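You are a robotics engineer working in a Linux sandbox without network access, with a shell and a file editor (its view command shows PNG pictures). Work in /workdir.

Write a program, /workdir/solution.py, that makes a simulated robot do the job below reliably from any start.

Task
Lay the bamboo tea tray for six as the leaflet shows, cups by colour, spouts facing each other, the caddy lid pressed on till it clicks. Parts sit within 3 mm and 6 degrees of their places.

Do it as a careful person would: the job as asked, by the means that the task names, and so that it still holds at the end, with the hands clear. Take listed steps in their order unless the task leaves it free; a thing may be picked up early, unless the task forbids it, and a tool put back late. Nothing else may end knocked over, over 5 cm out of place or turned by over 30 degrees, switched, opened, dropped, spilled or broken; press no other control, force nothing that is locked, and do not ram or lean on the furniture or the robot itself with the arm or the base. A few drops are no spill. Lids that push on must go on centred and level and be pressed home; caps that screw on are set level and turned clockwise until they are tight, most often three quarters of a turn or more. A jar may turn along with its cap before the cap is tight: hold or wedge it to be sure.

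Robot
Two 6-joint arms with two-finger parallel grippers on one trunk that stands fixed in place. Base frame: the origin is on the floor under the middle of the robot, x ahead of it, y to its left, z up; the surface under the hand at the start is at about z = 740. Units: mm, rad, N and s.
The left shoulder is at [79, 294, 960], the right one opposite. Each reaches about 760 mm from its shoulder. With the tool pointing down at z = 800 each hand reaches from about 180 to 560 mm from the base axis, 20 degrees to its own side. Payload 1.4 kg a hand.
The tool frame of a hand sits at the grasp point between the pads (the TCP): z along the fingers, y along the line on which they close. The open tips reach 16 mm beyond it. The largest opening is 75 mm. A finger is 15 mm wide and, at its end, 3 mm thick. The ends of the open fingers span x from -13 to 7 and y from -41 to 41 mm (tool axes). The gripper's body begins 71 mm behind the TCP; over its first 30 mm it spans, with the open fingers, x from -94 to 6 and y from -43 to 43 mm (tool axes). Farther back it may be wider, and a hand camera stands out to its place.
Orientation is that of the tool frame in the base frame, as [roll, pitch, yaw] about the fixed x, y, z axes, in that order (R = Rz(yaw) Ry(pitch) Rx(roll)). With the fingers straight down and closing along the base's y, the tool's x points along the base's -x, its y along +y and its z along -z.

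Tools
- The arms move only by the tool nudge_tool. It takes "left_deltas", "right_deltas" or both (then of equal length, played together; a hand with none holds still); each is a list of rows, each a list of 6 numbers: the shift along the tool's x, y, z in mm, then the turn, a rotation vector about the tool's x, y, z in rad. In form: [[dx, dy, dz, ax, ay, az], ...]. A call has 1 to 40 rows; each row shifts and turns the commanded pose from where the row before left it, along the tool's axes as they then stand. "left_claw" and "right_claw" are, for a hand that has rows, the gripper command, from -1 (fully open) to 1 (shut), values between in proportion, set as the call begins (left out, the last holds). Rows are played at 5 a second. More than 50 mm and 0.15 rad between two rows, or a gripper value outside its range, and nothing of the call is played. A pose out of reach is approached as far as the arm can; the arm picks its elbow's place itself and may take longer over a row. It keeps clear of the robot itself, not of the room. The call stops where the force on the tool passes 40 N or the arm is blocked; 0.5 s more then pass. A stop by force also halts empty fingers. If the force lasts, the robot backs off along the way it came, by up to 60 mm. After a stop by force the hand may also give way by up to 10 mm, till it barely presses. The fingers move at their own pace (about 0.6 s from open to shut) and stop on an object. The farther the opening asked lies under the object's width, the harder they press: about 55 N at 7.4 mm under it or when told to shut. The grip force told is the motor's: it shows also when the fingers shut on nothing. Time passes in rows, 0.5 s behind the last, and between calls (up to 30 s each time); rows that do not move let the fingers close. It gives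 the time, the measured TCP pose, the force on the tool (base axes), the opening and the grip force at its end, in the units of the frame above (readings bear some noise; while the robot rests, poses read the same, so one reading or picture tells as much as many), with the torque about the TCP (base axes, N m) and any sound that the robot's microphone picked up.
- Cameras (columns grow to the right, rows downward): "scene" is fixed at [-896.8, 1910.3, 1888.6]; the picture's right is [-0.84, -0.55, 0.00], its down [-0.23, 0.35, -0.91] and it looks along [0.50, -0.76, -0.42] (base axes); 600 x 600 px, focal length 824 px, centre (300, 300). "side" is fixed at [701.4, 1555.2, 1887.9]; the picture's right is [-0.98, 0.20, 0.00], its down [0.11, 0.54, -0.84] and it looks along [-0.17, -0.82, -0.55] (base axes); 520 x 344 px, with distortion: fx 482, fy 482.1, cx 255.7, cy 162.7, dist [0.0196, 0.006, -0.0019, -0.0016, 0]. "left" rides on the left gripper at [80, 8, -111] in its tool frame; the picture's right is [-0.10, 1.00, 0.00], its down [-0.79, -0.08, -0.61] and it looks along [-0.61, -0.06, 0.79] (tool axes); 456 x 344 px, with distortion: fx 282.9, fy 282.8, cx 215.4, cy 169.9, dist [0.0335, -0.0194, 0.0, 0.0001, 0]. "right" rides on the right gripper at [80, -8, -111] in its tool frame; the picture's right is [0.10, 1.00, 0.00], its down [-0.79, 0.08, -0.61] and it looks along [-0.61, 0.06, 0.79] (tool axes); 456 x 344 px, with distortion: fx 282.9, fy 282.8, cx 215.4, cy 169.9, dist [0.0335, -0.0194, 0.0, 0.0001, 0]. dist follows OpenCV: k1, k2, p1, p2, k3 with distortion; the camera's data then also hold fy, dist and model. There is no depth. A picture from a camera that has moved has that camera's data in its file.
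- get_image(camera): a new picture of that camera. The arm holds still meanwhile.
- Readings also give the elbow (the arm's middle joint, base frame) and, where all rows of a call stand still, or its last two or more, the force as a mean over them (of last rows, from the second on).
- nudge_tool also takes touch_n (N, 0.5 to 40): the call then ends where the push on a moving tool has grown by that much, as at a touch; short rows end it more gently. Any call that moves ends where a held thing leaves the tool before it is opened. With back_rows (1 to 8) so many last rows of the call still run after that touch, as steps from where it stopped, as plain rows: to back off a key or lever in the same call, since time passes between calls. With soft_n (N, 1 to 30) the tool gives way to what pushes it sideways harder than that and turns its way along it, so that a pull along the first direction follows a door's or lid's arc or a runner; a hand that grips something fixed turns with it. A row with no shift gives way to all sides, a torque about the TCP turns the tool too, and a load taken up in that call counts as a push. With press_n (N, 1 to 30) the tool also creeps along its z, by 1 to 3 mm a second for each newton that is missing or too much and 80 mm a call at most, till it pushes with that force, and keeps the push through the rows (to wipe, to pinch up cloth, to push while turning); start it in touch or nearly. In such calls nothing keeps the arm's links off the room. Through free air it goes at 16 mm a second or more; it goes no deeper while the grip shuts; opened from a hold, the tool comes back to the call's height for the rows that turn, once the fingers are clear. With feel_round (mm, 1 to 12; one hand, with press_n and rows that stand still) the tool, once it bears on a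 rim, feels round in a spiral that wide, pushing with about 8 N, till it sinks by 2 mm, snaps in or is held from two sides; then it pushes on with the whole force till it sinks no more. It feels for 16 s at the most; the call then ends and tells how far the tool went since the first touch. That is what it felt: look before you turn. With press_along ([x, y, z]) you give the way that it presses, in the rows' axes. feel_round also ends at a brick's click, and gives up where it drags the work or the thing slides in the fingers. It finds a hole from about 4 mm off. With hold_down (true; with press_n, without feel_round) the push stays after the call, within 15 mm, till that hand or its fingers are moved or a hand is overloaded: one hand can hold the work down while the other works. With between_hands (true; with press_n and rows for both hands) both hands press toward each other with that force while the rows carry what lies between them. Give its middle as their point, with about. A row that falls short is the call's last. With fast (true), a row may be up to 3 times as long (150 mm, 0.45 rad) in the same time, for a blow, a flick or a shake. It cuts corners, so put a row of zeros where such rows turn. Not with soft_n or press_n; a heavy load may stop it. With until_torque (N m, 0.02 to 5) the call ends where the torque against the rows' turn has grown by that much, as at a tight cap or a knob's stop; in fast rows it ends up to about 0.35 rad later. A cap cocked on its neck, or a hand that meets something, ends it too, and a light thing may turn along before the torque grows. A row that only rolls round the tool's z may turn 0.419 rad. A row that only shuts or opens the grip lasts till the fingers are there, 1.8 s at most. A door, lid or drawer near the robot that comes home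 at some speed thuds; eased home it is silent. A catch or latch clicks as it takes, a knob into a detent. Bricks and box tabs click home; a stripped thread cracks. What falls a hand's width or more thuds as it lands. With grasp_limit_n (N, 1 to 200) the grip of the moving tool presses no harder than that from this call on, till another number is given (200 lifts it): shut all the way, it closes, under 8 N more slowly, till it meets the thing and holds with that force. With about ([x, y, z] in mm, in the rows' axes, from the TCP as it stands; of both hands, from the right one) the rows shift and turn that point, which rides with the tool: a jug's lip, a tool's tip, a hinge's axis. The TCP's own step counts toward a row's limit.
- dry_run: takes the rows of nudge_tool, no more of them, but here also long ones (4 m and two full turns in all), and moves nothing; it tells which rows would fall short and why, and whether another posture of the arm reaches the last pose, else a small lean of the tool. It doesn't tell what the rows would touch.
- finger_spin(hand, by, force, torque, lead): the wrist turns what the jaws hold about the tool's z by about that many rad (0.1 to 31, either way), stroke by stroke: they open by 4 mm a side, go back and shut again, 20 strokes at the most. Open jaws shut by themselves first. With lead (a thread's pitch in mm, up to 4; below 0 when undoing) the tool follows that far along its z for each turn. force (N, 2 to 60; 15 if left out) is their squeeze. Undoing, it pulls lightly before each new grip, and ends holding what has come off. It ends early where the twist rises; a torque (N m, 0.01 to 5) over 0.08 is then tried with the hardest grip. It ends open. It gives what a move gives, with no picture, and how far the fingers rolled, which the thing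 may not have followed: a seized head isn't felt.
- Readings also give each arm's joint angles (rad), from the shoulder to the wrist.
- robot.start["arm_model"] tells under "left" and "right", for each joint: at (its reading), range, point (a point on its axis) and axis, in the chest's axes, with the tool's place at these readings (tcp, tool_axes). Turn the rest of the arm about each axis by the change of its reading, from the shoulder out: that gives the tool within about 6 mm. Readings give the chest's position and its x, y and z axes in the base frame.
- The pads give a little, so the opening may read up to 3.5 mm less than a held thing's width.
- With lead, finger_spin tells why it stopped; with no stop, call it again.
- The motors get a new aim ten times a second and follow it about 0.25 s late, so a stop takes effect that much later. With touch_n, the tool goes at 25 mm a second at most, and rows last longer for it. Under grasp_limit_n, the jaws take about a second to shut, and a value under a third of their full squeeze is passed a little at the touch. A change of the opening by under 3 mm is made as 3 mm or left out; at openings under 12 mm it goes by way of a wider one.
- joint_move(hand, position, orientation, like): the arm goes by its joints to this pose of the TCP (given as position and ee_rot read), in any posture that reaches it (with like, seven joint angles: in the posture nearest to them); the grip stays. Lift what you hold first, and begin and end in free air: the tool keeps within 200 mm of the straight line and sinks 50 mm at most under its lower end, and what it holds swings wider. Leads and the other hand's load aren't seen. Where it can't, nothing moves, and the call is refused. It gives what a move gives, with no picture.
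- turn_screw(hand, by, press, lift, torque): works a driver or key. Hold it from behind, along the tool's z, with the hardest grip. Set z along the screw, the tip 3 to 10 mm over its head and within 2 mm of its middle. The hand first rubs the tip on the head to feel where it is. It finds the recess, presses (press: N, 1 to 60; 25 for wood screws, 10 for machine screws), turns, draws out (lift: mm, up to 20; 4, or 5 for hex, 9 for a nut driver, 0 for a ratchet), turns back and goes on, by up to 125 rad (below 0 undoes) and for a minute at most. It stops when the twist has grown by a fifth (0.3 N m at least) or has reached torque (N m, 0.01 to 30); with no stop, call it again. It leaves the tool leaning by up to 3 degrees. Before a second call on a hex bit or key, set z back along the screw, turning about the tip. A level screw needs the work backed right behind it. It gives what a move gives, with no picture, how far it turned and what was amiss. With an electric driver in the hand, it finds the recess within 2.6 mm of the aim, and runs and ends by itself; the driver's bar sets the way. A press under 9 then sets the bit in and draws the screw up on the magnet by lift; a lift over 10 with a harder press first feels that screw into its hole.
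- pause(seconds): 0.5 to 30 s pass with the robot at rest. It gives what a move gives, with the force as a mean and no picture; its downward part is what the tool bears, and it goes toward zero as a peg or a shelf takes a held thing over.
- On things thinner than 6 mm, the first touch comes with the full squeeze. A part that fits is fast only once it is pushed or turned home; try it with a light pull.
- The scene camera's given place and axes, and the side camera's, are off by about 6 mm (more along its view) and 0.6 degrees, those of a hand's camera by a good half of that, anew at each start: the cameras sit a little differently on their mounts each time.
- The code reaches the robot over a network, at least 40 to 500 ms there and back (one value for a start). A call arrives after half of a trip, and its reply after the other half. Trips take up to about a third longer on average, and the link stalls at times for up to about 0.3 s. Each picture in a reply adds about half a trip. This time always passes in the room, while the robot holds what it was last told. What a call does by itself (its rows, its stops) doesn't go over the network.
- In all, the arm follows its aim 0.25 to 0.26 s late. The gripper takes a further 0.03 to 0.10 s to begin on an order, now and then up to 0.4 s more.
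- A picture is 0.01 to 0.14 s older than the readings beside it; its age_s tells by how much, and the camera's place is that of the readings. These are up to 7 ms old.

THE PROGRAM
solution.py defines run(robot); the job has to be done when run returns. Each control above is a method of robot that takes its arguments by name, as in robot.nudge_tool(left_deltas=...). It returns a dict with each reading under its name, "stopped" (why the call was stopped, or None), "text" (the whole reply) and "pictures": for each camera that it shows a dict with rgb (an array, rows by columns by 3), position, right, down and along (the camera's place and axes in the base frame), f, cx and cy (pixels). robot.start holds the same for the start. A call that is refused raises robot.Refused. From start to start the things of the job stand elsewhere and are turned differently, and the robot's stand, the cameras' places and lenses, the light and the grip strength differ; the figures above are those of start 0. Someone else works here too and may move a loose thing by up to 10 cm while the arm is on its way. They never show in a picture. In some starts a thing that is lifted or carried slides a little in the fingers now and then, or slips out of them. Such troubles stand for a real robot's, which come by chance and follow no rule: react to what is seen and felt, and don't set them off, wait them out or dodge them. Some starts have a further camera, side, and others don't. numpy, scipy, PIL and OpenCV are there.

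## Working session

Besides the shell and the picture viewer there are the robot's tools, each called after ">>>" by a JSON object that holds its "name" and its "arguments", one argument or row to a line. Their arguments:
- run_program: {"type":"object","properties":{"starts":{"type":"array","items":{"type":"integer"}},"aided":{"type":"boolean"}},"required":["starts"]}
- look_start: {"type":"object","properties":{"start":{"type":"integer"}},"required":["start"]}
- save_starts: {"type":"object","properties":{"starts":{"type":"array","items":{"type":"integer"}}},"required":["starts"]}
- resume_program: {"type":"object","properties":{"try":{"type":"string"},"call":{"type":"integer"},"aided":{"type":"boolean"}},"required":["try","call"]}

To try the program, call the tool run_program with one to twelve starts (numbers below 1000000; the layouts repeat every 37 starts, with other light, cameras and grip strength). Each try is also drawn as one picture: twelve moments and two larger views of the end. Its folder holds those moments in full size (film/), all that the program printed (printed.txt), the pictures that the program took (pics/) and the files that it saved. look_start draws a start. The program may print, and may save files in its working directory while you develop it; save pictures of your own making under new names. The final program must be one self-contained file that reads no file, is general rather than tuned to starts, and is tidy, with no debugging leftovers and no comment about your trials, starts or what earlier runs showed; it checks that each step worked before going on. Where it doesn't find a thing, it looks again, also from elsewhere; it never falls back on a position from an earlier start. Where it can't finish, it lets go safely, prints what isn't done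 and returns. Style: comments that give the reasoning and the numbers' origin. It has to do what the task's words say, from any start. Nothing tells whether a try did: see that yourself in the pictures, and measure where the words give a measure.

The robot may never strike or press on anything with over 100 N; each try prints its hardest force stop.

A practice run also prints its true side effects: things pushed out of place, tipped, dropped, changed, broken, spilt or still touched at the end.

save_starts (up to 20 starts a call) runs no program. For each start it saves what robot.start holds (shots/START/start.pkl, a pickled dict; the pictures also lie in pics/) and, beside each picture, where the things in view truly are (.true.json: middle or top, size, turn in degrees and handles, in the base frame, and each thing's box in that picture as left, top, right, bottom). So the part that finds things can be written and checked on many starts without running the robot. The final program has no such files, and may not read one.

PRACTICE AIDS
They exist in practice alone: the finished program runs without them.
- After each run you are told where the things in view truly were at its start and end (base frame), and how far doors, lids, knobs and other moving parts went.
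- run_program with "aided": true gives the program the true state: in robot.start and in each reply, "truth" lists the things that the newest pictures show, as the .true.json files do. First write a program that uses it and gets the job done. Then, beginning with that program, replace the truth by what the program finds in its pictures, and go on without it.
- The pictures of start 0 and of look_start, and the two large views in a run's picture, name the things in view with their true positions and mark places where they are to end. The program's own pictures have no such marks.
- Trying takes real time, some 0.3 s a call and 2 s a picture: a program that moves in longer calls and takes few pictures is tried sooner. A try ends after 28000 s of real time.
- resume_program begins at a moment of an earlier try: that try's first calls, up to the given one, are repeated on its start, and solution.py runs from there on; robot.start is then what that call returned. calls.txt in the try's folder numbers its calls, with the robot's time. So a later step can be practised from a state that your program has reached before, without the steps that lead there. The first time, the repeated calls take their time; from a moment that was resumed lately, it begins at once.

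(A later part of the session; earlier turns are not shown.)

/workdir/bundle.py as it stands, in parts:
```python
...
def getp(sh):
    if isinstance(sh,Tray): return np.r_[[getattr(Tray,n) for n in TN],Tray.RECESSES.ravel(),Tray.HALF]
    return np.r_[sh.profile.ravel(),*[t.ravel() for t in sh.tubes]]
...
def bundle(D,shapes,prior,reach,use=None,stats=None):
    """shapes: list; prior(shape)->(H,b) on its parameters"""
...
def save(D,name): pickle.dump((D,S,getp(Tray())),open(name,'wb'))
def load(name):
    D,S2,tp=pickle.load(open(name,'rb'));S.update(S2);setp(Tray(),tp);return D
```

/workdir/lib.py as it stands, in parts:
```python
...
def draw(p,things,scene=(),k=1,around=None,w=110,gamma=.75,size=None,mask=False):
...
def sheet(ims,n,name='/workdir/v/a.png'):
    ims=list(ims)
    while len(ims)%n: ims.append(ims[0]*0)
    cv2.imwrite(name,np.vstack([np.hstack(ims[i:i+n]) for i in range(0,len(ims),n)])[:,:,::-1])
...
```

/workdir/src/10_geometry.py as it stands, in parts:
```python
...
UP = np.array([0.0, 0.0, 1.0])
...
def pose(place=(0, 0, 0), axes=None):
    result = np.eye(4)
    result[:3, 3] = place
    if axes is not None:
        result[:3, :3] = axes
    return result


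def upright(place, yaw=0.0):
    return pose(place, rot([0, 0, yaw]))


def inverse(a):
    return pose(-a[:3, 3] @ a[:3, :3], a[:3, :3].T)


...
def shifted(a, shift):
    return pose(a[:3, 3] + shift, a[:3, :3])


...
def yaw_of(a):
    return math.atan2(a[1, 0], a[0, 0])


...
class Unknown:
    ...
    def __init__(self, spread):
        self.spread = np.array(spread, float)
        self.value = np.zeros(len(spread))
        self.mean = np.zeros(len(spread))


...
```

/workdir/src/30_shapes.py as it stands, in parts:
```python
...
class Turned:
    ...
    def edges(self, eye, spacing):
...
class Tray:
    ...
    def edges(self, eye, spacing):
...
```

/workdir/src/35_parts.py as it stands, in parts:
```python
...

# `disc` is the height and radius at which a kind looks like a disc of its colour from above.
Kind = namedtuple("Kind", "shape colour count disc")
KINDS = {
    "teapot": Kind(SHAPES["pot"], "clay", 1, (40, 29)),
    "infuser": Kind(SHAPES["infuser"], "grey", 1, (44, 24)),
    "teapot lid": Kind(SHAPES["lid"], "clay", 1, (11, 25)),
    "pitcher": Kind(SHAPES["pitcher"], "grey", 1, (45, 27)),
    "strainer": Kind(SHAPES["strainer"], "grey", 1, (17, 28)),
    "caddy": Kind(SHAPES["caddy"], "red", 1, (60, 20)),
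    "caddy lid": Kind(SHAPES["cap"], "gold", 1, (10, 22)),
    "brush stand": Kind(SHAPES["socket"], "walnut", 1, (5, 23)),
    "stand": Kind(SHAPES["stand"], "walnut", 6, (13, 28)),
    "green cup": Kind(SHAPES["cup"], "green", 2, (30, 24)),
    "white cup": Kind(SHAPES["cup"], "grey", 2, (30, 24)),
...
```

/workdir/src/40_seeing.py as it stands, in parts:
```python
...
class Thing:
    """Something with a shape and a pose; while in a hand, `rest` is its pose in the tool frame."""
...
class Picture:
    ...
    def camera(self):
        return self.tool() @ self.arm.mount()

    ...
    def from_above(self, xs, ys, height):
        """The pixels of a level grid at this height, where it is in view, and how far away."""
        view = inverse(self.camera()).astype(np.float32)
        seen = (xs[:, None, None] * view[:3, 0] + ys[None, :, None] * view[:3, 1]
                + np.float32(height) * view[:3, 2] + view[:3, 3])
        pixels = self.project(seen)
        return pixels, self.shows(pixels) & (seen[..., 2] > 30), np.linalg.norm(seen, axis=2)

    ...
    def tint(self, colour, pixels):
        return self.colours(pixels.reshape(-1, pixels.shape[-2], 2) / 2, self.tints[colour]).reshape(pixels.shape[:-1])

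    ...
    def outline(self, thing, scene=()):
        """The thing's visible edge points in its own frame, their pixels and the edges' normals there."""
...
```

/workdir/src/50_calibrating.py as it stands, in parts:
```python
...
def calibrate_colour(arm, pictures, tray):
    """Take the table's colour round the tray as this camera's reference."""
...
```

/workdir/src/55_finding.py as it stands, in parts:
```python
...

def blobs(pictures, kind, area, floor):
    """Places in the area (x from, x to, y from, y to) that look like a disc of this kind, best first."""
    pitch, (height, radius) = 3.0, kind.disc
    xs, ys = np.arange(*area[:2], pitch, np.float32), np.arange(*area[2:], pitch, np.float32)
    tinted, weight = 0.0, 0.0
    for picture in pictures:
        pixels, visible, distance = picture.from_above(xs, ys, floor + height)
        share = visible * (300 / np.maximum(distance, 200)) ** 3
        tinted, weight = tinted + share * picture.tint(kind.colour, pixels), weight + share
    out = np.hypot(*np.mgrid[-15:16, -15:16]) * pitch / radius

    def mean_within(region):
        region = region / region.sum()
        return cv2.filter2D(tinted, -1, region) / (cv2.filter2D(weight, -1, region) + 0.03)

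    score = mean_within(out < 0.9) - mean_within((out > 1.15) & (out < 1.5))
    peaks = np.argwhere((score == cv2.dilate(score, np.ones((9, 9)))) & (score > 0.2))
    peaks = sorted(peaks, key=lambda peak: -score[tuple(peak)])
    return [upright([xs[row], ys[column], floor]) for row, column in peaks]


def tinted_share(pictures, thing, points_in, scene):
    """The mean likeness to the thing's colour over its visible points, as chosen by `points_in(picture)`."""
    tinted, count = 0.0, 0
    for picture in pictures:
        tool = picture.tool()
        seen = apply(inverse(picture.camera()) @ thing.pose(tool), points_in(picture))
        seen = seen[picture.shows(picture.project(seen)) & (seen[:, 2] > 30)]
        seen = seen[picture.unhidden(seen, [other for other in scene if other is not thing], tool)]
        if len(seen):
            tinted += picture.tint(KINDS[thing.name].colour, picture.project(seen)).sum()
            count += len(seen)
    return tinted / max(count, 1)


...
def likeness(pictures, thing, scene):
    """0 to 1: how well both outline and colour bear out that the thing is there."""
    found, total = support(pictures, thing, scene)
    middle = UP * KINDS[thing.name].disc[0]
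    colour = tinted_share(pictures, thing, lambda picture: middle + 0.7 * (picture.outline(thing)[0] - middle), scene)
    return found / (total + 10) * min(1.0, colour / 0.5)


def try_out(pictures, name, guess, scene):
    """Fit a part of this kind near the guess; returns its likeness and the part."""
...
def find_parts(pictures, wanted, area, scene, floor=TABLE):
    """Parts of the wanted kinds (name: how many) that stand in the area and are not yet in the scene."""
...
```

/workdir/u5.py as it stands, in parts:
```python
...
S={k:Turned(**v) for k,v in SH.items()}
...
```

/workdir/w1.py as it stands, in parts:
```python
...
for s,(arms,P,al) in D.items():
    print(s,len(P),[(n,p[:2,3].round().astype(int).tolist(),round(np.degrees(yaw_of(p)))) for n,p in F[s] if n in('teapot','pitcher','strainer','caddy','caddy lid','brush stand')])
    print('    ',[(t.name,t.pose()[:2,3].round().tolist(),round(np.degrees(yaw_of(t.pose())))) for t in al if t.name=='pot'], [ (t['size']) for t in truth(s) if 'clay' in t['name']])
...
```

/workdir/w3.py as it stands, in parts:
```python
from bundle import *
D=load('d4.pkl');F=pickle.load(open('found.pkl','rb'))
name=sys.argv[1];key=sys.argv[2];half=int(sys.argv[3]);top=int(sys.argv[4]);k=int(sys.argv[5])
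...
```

View /workdir/v/a.png

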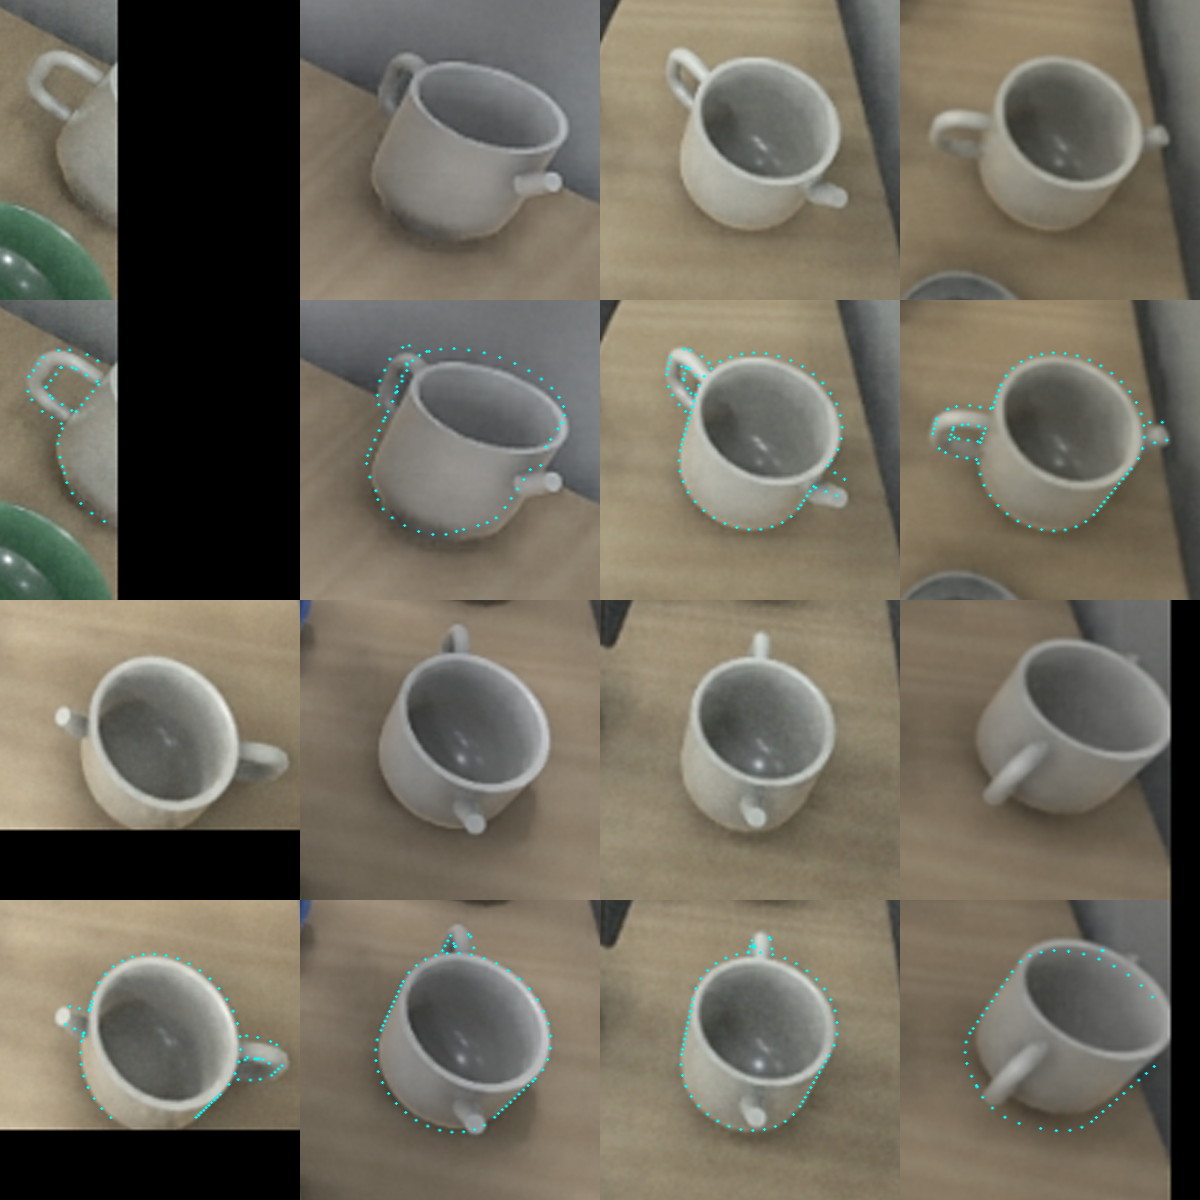

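View /workdir/v/b.png

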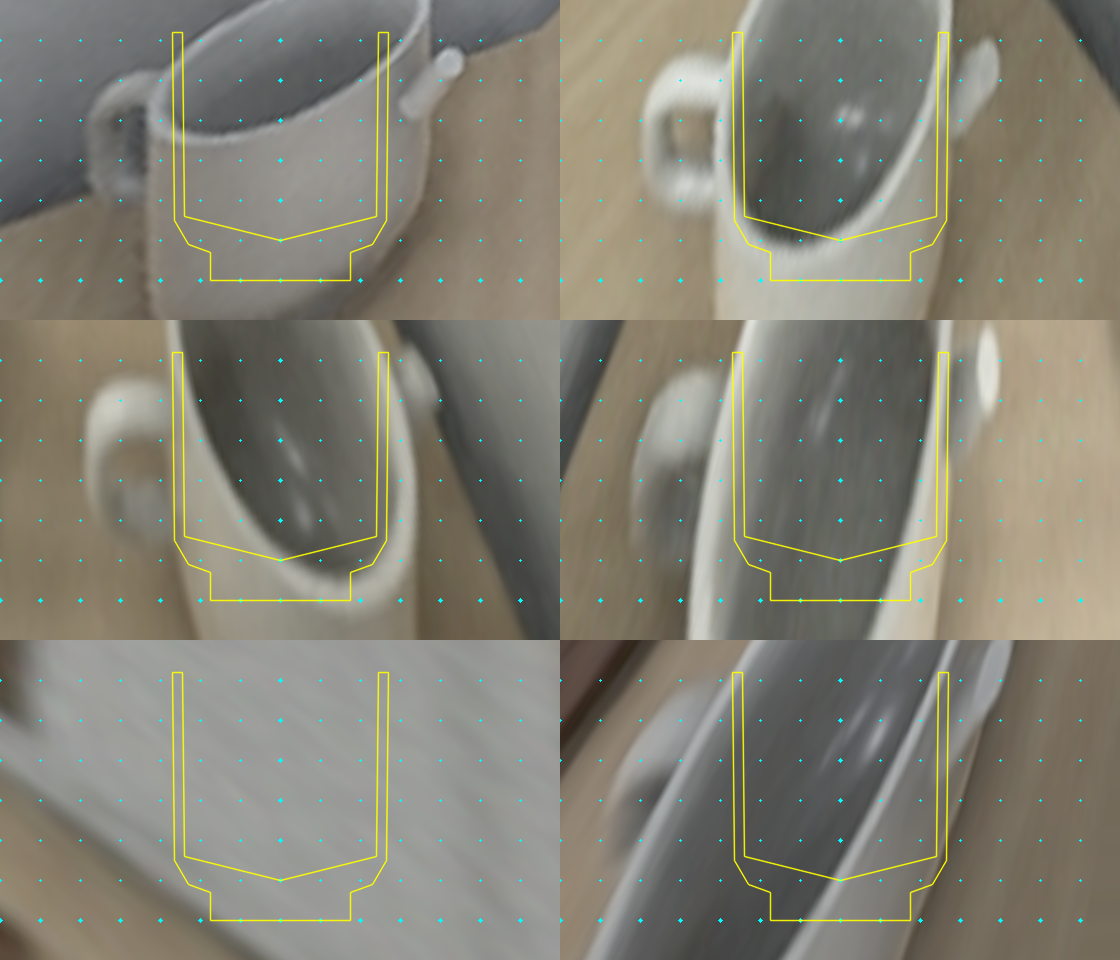

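```bash
cd /workdir && cat > w4.py <<'EOF'
from bundle import *
D=load('d4.pkl');F=pickle.load(open('found.pkl','rb'))
ims=[]
for name,key in (('strainer','strainer'),('caddy','caddy'),('caddy lid','cap'),('brush stand','socket')):
  c=[]
  for s,(arms,P,al) in D.items():
    T=[p for n,p in F[s] if n==name]
    if not T: continue
    t=Thing(name,S[key],T[0])
    for p in P:
        pts=p.outline(t)[0]
        e=inverse(T[0])@p.camera();d=np.linalg.norm(e[:3,3])
        if len(pts)>.8*len(t.shape.edges(e[:3,3],max(2,d/80))[0]): c.append((d,s,p,t))
  c.sort(key=lambda x:x[0])
  for d,s,p,t in (c[0],c[3]):
    if key=='socket':
        b=Thing('b',S['brush'],shifted(t.pose(),[0,0,5]));ims+=[draw(p,[],around=b,w=0,size=300),draw(p,[t,b],[t,b],around=b,w=0,size=300)]
    else: ims+=[draw(p,[],around=t,w=0,size=300),draw(p,[t],around=t,w=0,size=300)]
sheet(ims,4)
EOF
rm -f v/a.png; OMP_NUM_THREADS=1 python3 w4.py
```

```text
(no output)
```

View /workdir/v/a.png

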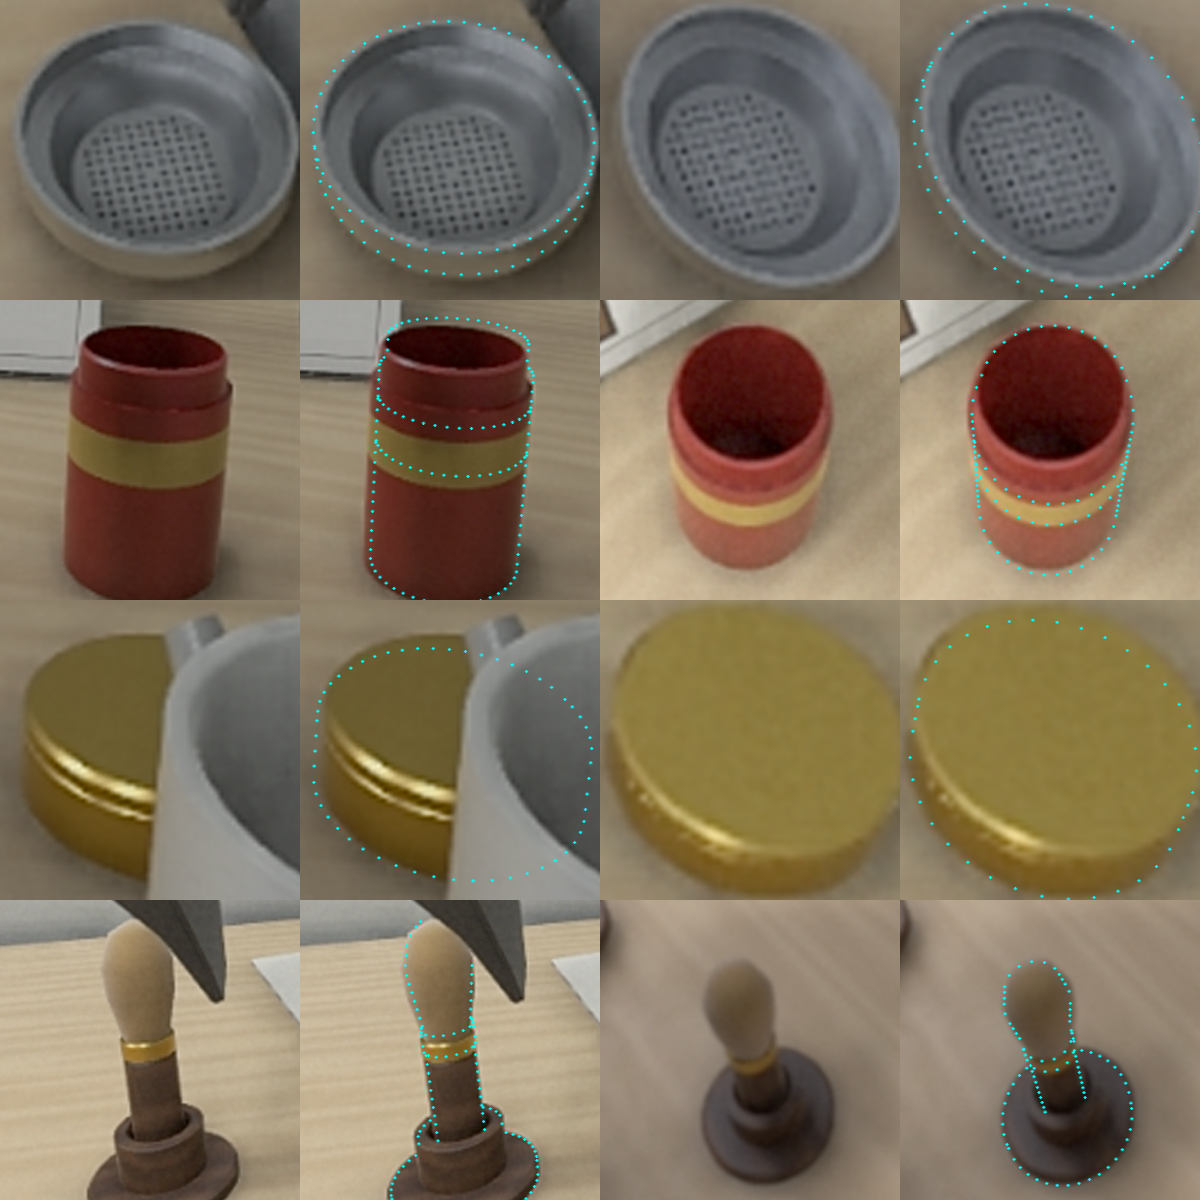

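```bash
cd /workdir && cat > w5.py <<'EOF'
from bundle import *
D=load('d4.pkl')
NEW=dict(
 pot=dict(profile=[(0,0),(20.5,0),(20.5,5),(25.5,8),(29,17),(30,28),(29.5,40),(27.5,52),(24.5,62),(20.5,62),(21,54),(25,35),(20,10),(0,8)],marks=[9],
   tubes=[[(-28,50.3,3.4),(-44,52.5,3.4),(-51,49,3.4),(-53.3,42,3.4),(-53.3,32,3.4),(-50,26,3.4),(-44,23.5,3.4),(-29,22,3.4)],[(31,27.5,5),(44,38,4.3),(50.5,55,3.3)]]),
 pitcher=dict(profile=[(0,0),(17.5,0),(17.5,6),(24,8),(27,17),(26.5,38),(25.5,60),(22.5,60),(24,18),(0,10)],marks=[7],
   tubes=[[(-25,49,3.3),(-38,50,3.3),(-44,45,3.3),(-45.5,36,3.3),(-44,27,3.3),(-38,22.5,3.3),(-26,22,3.3)],[(26,40,3.8),(38,56,3.2)]]),
 caddy=dict(profile=[(0,0),(22,0),(22,33),(22,45),(22,53),(19.7,53),(19.7,64),(19,64),(19,2),(0,2)],marks=[2,3,7]),
 cap=dict(profile=[(0,0),(22,0),(22,13),(20.5,14.5),(0,14.5)],marks=[]),
)
for k,v in NEW.items(): S[k].__init__(**v)
KEY={'teapot':'pot','infuser':'infuser','teapot lid':'lid','pitcher':'pitcher','strainer':'strainer','caddy':'caddy','caddy lid':'cap','brush stand':'socket','stand':'stand'}
for n,k in KINDS.items(): KINDS[n]=k._replace(shape=S[KEY.get(n,'cup')])
for s,(arms,P,al) in D.items():
    for t in al[1:]: assert t.shape is S[t.kind]
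    for a in arms.values(): calibrate_colour(a,[p for p in P if p.arm is a],al[0])
    parts=find_parts(P if s else P[28:],{k:1 for k in('pitcher','strainer','caddy','caddy lid','brush stand')},(150,830,-600,520),al)
    print(s,[(p.name,p.pose()[:2,3].round().astype(int).tolist(),round(np.degrees(yaw_of(p.pose()))),round(p.score,2)) for p in parts])
    for p in parts:
        p.kind=KEY[p.name];al.append(p)
        if p.kind=='socket':
            b=Thing('brush',S['brush'],shifted(p.pose(),[0,0,5]),(3,3,.01,.03,.03,.1));b.kind='brush';al.append(b)
    h=Thing('holder',S['holder'],al[0].pose()@pose([121.1,42,22]),(2,2,.01,1e-4,1e-4,.1));h.kind='holder';al.append(h)
    for t in al[1:]:
        if t.kind in('pitcher','strainer','caddy','cap','socket'): t.error.spread[2:5]=.01,1e-4,1e-4
    for p in P: p.__dict__.pop('tints',None)
save(D,'d5.pkl')
EOF
OMP_NUM_THREADS=1 python3 w5.py
```

```text
0 [('caddy', [576, -220], 1, np.float64(0.65)), ('brush stand', [579, 303], -1, np.float64(0.65)), ('strainer', [352, -429], -1, np.float64(0.62)), ('caddy lid', [607, -374], 0, np.float64(0.47))]
1 [('caddy', [507, -252], 0, np.float64(0.78)), ('brush stand', [509, 227], 0, np.float64(0.68)), ('strainer', [266, -442], 0, np.float64(0.61)), ('caddy lid', [530, -364], 0, np.float64(0.61)), ('pitcher', [368, -428], 176, np.float64(0.59))]
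2 [('caddy', [571, -217], 1, np.float64(0.72)), ('caddy lid', [663, -302], 0, np.float64(0.7)), ('brush stand', [534, 314], 0, np.float64(0.69)), ('strainer', [309, -373], 1, np.float64(0.61)), ('pitcher', [386, -407], -91, np.float64(0.58))]
5 [('caddy lid', [594, -399], 0, np.float64(0.72)), ('brush stand', [504, 229], 0, np.float64(0.64)), ('strainer', [244, -531], 0, np.float64(0.57)), ('pitcher', [341, -503], 112, np.float64(0.31))]
6 [('brush stand', [610, 190], 0, np.float64(0.68)), ('caddy lid', [666, -421], 0, np.float64(0.67)), ('strainer', [320, -499], 0, np.float64(0.55))]
11 [('caddy', [504, -297], 0, np.float64(0.78)), ('brush stand', [554, 329], 0, np.float64(0.72)), ('caddy lid', [672, -331], 0, np.float64(0.64)), ('pitcher', [389, -388], 176, np.float64(0.61)), ('strainer', [294, -418], 1, np.float64(0.6))]
12 [('brush stand', [610, 231], 0, np.float64(0.75)), ('strainer', [347, -443], 1, np.float64(0.6)), ('caddy lid', [686, -310], 0, np.float64(0.58))]
13 [('brush stand', [509, 295], 0, np.float64(0.72)), ('caddy', [528, -202], 0, np.float64(0.72)), ('strainer', [245, -408], 0, np.float64(0.64)), ('caddy lid', [581, -329], 0, np.float64(0.63)), ('pitcher', [325, -383], 91, np.float64(0.53))]
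16 [('brush stand', [589, 227], 0, np.float64(0.7)), ('caddy lid', [640, -369], 0, np.float64(0.69)), ('strainer', [351, -432], 1, np.float64(0.62)), ('pitcher', [481, -454], 149, np.float64(0.53))]
17 [('caddy lid', [692, -391], 0, np.float64(0.73)), ('brush stand', [595, 204], 0, np.float64(0.7)), ('strainer', [330, -502], 0, np.float64(0.55)), ('pitcher', [720, -284], -172, np.float64(0.34)), ('caddy', [569, -328], 0, np.float64(0.31))]
20 [('brush stand', [665, 244], 0, np.float64(0.78)), ('caddy lid', [535, -400], 0, np.float64(0.68)), ('strainer', [294, -390], 0, np.float64(0.6)), ('pitcher', [442, -402], -116, np.float64(0.41))]
21 [('strainer', [302, -407], 0, np.float64(0.7)), ('caddy lid', [551, -387], 0, np.float64(0.68)), ('brush stand', [558, 295], 0, np.float64(0.66)), ('pitcher', [399, -399], 172, np.float64(0.33)), ('caddy', [560, -267], 0, np.float64(0.31))]
23 [('brush stand', [561, 236], 0, np.float64(0.68)), ('strainer', [282, -412], 0, np.float64(0.66)), ('pitcher', [386, -402], -142, np.float64(0.64)), ('caddy lid', [539, -358], 0, np.float64(0.63)), ('caddy', [543, -199], 1, np.float64(0.41))]
```

```bash
cd /workdir && cat > w6.py <<'EOF'
from bundle import *
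D=load(sys.argv[1]);ims=[]
for s in map(int,sys.argv[3:]):
    arms,P,al=D[s]
    ps=[p for p in P if p.arm.name==sys.argv[2]]
    for p in ps[-5:-1]: ims.append(draw(p,al,al,k=.85)[70:])
sheet(ims,4)
EOF
rm -f v/a.png; OMP_NUM_THREADS=1 python3 w6.py d5.pkl right 5 6 12 20
```

```text
(no output)
```

View /workdir/v/a.png

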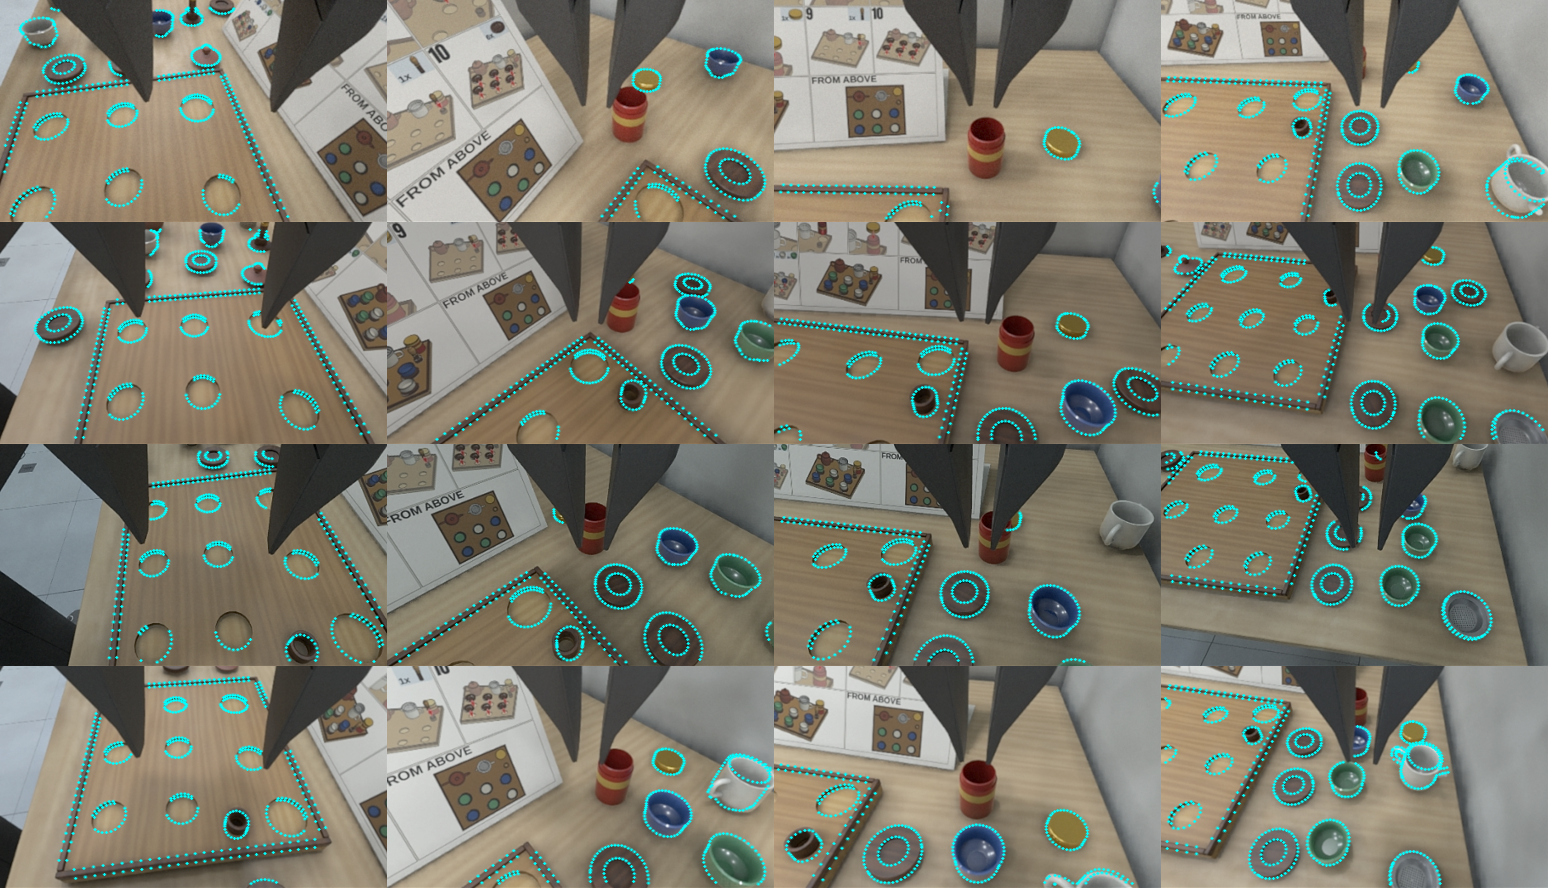

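```bash
cd /workdir && python3 - <<'EOF'
import re
s=open('src/55_finding.py').read()
a=s.index('def blobs');b=s.index('def tinted_share')
s=s[:a]+'''def blobs(pictures, kind, area, floor):
    """Places in the area (x from, x to, y from, y to) where a body of this kind's colour and size is seen, best first."""
    pitch, score = 3.0, 0.0
    xs, ys = np.arange(*area[:2], pitch, np.float32), np.arange(*area[2:], pitch, np.float32)
    for height, radius in kind.discs:
        tinted, weight = 0.0, 0.0
        for picture in pictures:
            pixels, visible, distance = picture.from_above(xs, ys, floor + height)
            share = visible * (300 / np.maximum(distance, 200)) ** 3
            tinted, weight = tinted + share * picture.tint(kind.colour, pixels), weight + share
        out = np.hypot(*np.mgrid[-15:16, -15:16]) * pitch / radius
        for region, sign in ((out < 0.9, 1), ((out > 1.15) & (out < 1.5), -1)):
            region = region / region.sum()
            score += sign * cv2.filter2D(tinted, -1, region) / (cv2.filter2D(weight, -1, region) + 0.03)
    score /= len(kind.discs)
    peaks = np.argwhere((score == cv2.dilate(score, np.ones((9, 9)))) & (score > 0.15))
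    peaks = sorted(peaks, key=lambda peak: -score[tuple(peak)])
    return [upright([xs[row], ys[column], floor]) for row, column in peaks]


'''+s[b:]
s=s.replace("middle = UP * KINDS[thing.name].disc[0]","middle = UP * np.mean(KINDS[thing.name].discs, axis=0)[0]")
open('src/55_finding.py','w').write(s)
s=open('src/35_parts.py').read()
s=s.replace('"shape colour count disc"','"shape colour count discs"').replace("# `disc` is the height and radius at which a kind looks like a disc of its colour from above.","# `discs` are level cuts (height, radius) through the part that are seen in its colour from any side.")
for k,v in {'(40, 29)':'[(12, 26), (58, 25)]','(44, 24)':'[(3, 18), (44, 24)]','(11, 25)':'[(11, 25)]','(45, 27)':'[(12, 25), (59, 25)]','(17, 28)':'[(15, 28)]','(60, 20)':'[(2, 21), (63, 19)]','(10, 22)':'[(8, 22)]','(5, 23)':'[(4, 23)]','(13, 28)':'[(13, 28)]','(30, 24)':'[(14, 21), (35, 24)]'}.items(): s=s.replace(', '+k+')',', '+v+')')
open('src/35_parts.py','w').write(s)
EOF
OMP_NUM_THREADS=1 python3 w5.py | sed 's/np.float64//g'
```

```text
0 [('caddy', [576, -220], 2, (0.71)), ('brush stand', [579, 303], -1, (0.65)), ('strainer', [352, -429], -1, (0.62)), ('caddy lid', [607, -374], 0, (0.47))]
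1 [('caddy', [507, -252], 0, (0.78)), ('brush stand', [509, 227], 0, (0.68)), ('strainer', [389, -444], 0, (0.62)), ('caddy lid', [530, -364], 0, (0.61)), ('pitcher', [265, -398], -114, (0.42))]
2 [('caddy', [571, -217], 1, (0.72)), ('caddy lid', [663, -302], 0, (0.7)), ('brush stand', [534, 314], 0, (0.69)), ('strainer', [309, -373], 1, (0.61)), ('pitcher', [386, -407], -91, (0.58))]
5 [('caddy lid', [594, -400], 0, (0.72)), ('caddy', [562, -294], 0, (0.71)), ('brush stand', [504, 229], 0, (0.63)), ('strainer', [244, -531], 0, (0.57)), ('pitcher', [351, -509], 166, (0.34))]
6 [('caddy', [591, -329], 0, (0.78)), ('brush stand', [610, 190], 0, (0.69)), ('caddy lid', [666, -421], 0, (0.67)), ('pitcher', [431, -519], -46, (0.57)), ('strainer', [320, -501], 0, (0.49))]
11 [('caddy', [504, -297], 0, (0.78)), ('brush stand', [554, 329], 0, (0.72)), ('caddy lid', [672, -331], 0, (0.7)), ('pitcher', [389, -388], 176, (0.63)), ('strainer', [294, -418], 1, (0.6))]
12 [('caddy', [613, -295], 0, (0.8)), ('brush stand', [610, 231], 0, (0.75)), ('strainer', [347, -443], 1, (0.6)), ('caddy lid', [686, -311], 0, (0.58)), ('pitcher', [694, -238], 143, (0.31))]
13 [('brush stand', [509, 295], 0, (0.72)), ('caddy', [528, -202], 0, (0.72)), ('strainer', [245, -408], 0, (0.64)), ('caddy lid', [581, -329], 0, (0.63)), ('pitcher', [324, -384], 90, (0.6))]
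16 [('caddy', [614, -221], 0, (0.8)), ('brush stand', [589, 227], 0, (0.7)), ('caddy lid', [640, -369], 0, (0.69)), ('strainer', [351, -432], 1, (0.62)), ('pitcher', [480, -453], 149, (0.6))]
17 [('caddy lid', [691, -391], 0, (0.72)), ('brush stand', [595, 204], 0, (0.7)), ('caddy', [577, -331], 0, (0.68)), ('pitcher', [456, -498], 23, (0.55)), ('strainer', [330, -502], 0, (0.55))]
20 [('brush stand', [665, 244], 0, (0.78)), ('caddy', [562, -291], 0, (0.73)), ('caddy lid', [535, -400], 0, (0.68)), ('strainer', [294, -390], 0, (0.6)), ('pitcher', [439, -399], -122, (0.58))]
21 [('caddy', [569, -272], 0, (0.79)), ('strainer', [302, -406], 0, (0.7)), ('caddy lid', [551, -387], 0, (0.68)), ('brush stand', [558, 295], 0, (0.66)), ('pitcher', [409, -404], 178, (0.62))]
23 [('caddy', [546, -199], 0, (0.76)), ('brush stand', [561, 236], 0, (0.68)), ('strainer', [282, -412], 0, (0.67)), ('caddy lid', [539, -358], 0, (0.65)), ('pitcher', [386, -401], -142, (0.65))]
```

```bash
cd /workdir && cat > w7.py <<'EOF'
from bundle import *
D=load('d5.pkl')
GUESS={0:(511,-385),1:(368,-428),5:(351,-509),12:(590,-470)}
for n,k in KINDS.items(): KINDS[n]=k._replace(shape=S[{'teapot':'pot','infuser':'infuser','teapot lid':'lid','pitcher':'pitcher','strainer':'strainer','caddy':'caddy','caddy lid':'cap','brush stand':'socket','stand':'stand'}.get(n,'cup')])
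for s,g in GUESS.items():
    arms,P,al=D[s]
    al[:]=[t for t in al if t.name!='pitcher']
    if s==1:
        [t for t in al if t.name=='strainer'][0].put(upright([266,-442,740]),(5,5,.01,1e-4,1e-4,.1))
    tr=[try_out(P if s else P[28:],'pitcher',upright([g[0]+dx,g[1]+dy,740]),al) for dx in((-10,0,10) if s!=12 else range(-50,51,12)) for dy in ((-10,0,10) if s!=12 else range(-36,37,12))]
    sc,t=max(tr,key=lambda x:x[0]);print(s,sc,t.pose()[:2,3],np.degrees(yaw_of(t.pose())));t.kind='pitcher';t.error.spread[2:5]=.01,1e-4,1e-4
    if sc>.4: al.append(t)
    for p in P: p.__dict__.pop('tints',None)
shapes=[S[k] for k in S];P0={id(s):getp(s) for s in shapes}
def prior(s):
    v=getp(s);w=np.full(len(v),.5);n=s.profile.size
    w[[0,1,3,n-2]]=1e6
    return np.diag(w+3),w*(P0[id(s)]-v)
for r in(6,5,4,3,3,2,2):
    bundle(D,shapes,prior,r)
for k,s in S.items(): print(k,s.profile.round(1).tolist(),[t.round(1).tolist() for t in s.tubes])
print(np.array([(inverse(al[0].pose())@t.pose())[:2,3] for _,_,al in D.values() for t in al if t.name=='holder']).T)
print(np.array([np.r_[(inverse([u for u in al if u.name=='brush stand'][0].pose())@t.pose())[:2,3],t.pose()[:2,2]*57] for _,_,al in D.values() for t in al if t.name=='brush']).T)
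print(np.array([t.error.value[[0,1,5]] for _,_,al in D.values() for t in al if t.name=='pot']).T)
save(D,'d6.pkl')
EOF
time OMP_NUM_THREADS=1 python3 w7.py
```

```text
0 0.27895522561643915 [ 520.98 -384.23] -16.68672509546634
1 0.600435460257624 [ 368.14 -428.1 ] 175.60782456697297
5 0.5181387501103356 [ 347.99 -509.56] 169.2578633704548
12 0.23854772287408563 [ 638.26 -469.81] 117.35019997735644
pot [[0.0, -0.0], [20.3, -0.0], [20.5, 5.0], [24.7, 9.1], [28.8, 17.1], [29.5, 27.9], [29.8, 40.6], [28.6, 52.6], [25.1, 61.8], [20.7, 61.3], [21.0, 54.0], [25.0, 35.0], [20.0, 10.0], [0.0, 8.0]] [[[-28.1, 49.8, 3.5], [-44.4, 52.4, 3.5], [-51.3, 49.4, 3.5], [-54.0, 42.6, 3.4], [-53.7, 32.0, 3.3], [-49.8, 26.0, 3.3], [-44.0, 24.0, 3.4], [-29.1, 21.6, 3.4]], [[30.2, 28.5, 5.9], [43.0, 38.3, 4.9], [49.8, 55.3, 3.5]]]
infuser [[-0.0, 0.0], [18.7, 0.0], [20.1, 42.0], [23.2, 42.9], [24.5, 44.3], [18.5, 44.3], [18.0, 1.0], [0.0, 1.0]] []
lid [[-0.0, 0.0], [11.2, 0.0], [16.4, 7.0], [25.0, 9.7], [25.0, 9.6], [17.1, 14.1], [4.5, 17.0], [4.8, 19.5], [7.4, 22.0], [7.3, 28.1], [5.2, 30.5], [-0.0, 31.0]] []
cup [[0.0, -0.0], [11.6, -0.0], [12.5, 7.2], [17.8, 10.9], [22.4, 13.8], [23.5, 32.1], [24.9, 35.6], [23.4, 36.9], [22.3, 36.0], [21.0, 16.0], [14.0, 11.0], [0.0, 10.0]] []
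stand [[-0.0, 0.0], [17.0, -0.0], [16.5, 7.0], [27.8, 7.7], [28.0, 15.8], [14.9, 15.3], [14.0, 12.0], [0.0, 12.0]] []
pitcher [[0.0, -0.0], [17.4, 0.0], [17.5, 6.0], [24.6, 9.5], [26.8, 16.2], [26.9, 38.0], [26.9, 58.6], [24.0, 57.8], [24.0, 18.0], [0.0, 10.0]] [[[-25.0, 48.8, 2.6], [-38.5, 49.9, 2.8], [-45.2, 46.1, 2.9], [-46.0, 36.0, 3.3], [-44.4, 27.1, 3.1], [-38.1, 22.9, 2.7], [-26.0, 22.2, 2.9]], [[25.9, 40.0, 3.9], [38.6, 55.6, 3.2]]]
strainer [[0.0, 0.0], [13.9, 0.0], [20.8, 4.3], [23.0, 9.0], [28.3, 9.1], [28.6, 18.0], [28.0, 17.0], [28.0, 10.0], [22.0, 10.0], [20.0, 5.0], [14.0, 1.0], [0.0, 1.0]] []
caddy [[0.0, 0.0], [21.0, 0.0], [21.8, 33.6], [21.5, 45.5], [21.9, 53.8], [20.2, 53.0], [19.2, 63.1], [18.5, 64.1], [19.0, 2.0], [0.0, 2.0]] []
cap [[-0.0, 0.0], [22.7, 0.0], [23.0, 13.1], [20.9, 14.5], [-0.0, 14.5]] []
brush [[0.0, 0.0], [8.2, 0.0], [7.7, 45.0], [8.0, 43.0], [8.1, 49.6], [7.8, 51.1], [10.6, 71.3], [7.6, 81.1], [3.4, 84.8], [-0.0, 86.7]] []
socket [[0.0, 0.0], [23.7, 0.0], [23.9, 4.2], [13.6, 5.0], [13.8, 21.2], [9.5, 21.0], [9.5, 5.0], [0.0, 5.0]] []
holder [[-0.0, 0.0], [11.5, -0.0], [11.4, 14.2], [8.5, 15.0], [8.5, 0.5], [0.0, 0.5]] []
[[120.53 119.02 118.72 119.1  119.88 118.89 119.12 119.61 117.87 118.79 118.84 119.9  120.05]
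 [ 42.34  43.56  43.5   43.42  42.81  43.43  43.58  43.29  43.55  43.6   43.41  43.6   42.6 ]]
[[ 0.21 -0.29  0.22 -0.2  -0.01  0.12  0.06 -0.24 -0.44 -0.14  0.11 -0.34 -0.33]
 [ 0.12 -0.13  0.17  0.11  0.1   0.21  0.26  0.01 -0.01  0.02  0.33 -0.03  0.1 ]
 [-0.3   0.15 -0.27  0.16 -0.1  -0.09 -0.22 -0.04  0.42 -0.12 -0.13  0.18  0.39]
 [-0.17  0.1  -0.12 -0.15 -0.11 -0.3  -0.11  0.02  0.02  0.02 -0.31 -0.05 -0.07]]
[[ 2.52  1.16  2.75  1.98  1.73  2.19  1.9   2.81  1.89  2.75  2.7   2.53  1.89]
 [ 0.04  0.05  0.09  0.28 -0.16  0.19 -0.01 -0.79 -0.21  0.23  0.2  -0.28 -0.02]
 [-0.    0.    0.   -0.   -0.   -0.    0.    0.    0.   -0.    0.    0.    0.  ]]
real	1m50.049s
user	1m48.096s
sys	0m1.319s
```

```bash
cd /workdir && cat > w8.py <<'EOF'
from bundle import *
D=load(sys.argv[1]);ims=[]
for key in sys.argv[2:]:
  c=[]
  for s,(arms,P,al) in D.items():
    for t in al[1:]:
      if t.kind==key:
        for p in P:
          e=inverse(t.pose())@p.camera();d=np.linalg.norm(e[:3,3])
          if d<330 and len(p.outline(t,al)[0])>.8*len(t.shape.edges(e[:3,3],max(2,d/80))[0]): c.append((d,math.hypot(*e[:2,3])/d,p,t,al))
  c.sort(key=lambda x:x[0]);c=c[:12];c.sort(key=lambda x:x[1])
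  for d,_,p,t,al in (c[0],c[len(c)//2],c[-1]):
    ims+=[draw(p,[],around=t,w=0,size=230),draw(p,[t],al,around=t,w=0,size=230)]
sheet(ims,6)
EOF
rm -f v/a.png; OMP_NUM_THREADS=1 python3 w8.py d6.pkl holder pitcher pot lid stand cup
```

```text
Traceback (most recent call last):
  File "/workdir/w8.py", line 12, in <module>
    for d,_,p,t,al in (c[0],c[len(c)//2],c[-1]):
                       ~^^^
IndexError: list index out of range
```

View /workdir/v/a.png

```text
The path /workdir/v/a.png does not exist. Please provide a valid path.
```

```bash
cd /workdir && sed -i 's/if d<330 and/if d<400 and/; s/>.8\*len/>.7*len/; s/  c.sort(key=lambda x:x\[0\]);c=c\[:12\]/  print(key,len(c))\n  if not c: continue\n  c.sort(key=lambda x:x[0]);c=c[:12]/' w8.py; rm -f v/a.png; OMP_NUM_THREADS=1 python3 w8.py d6.pkl holder pitcher pot lid stand cup
```

```text
holder 64
pitcher 7
pot 18
lid 20
stand 210
cup 147
```

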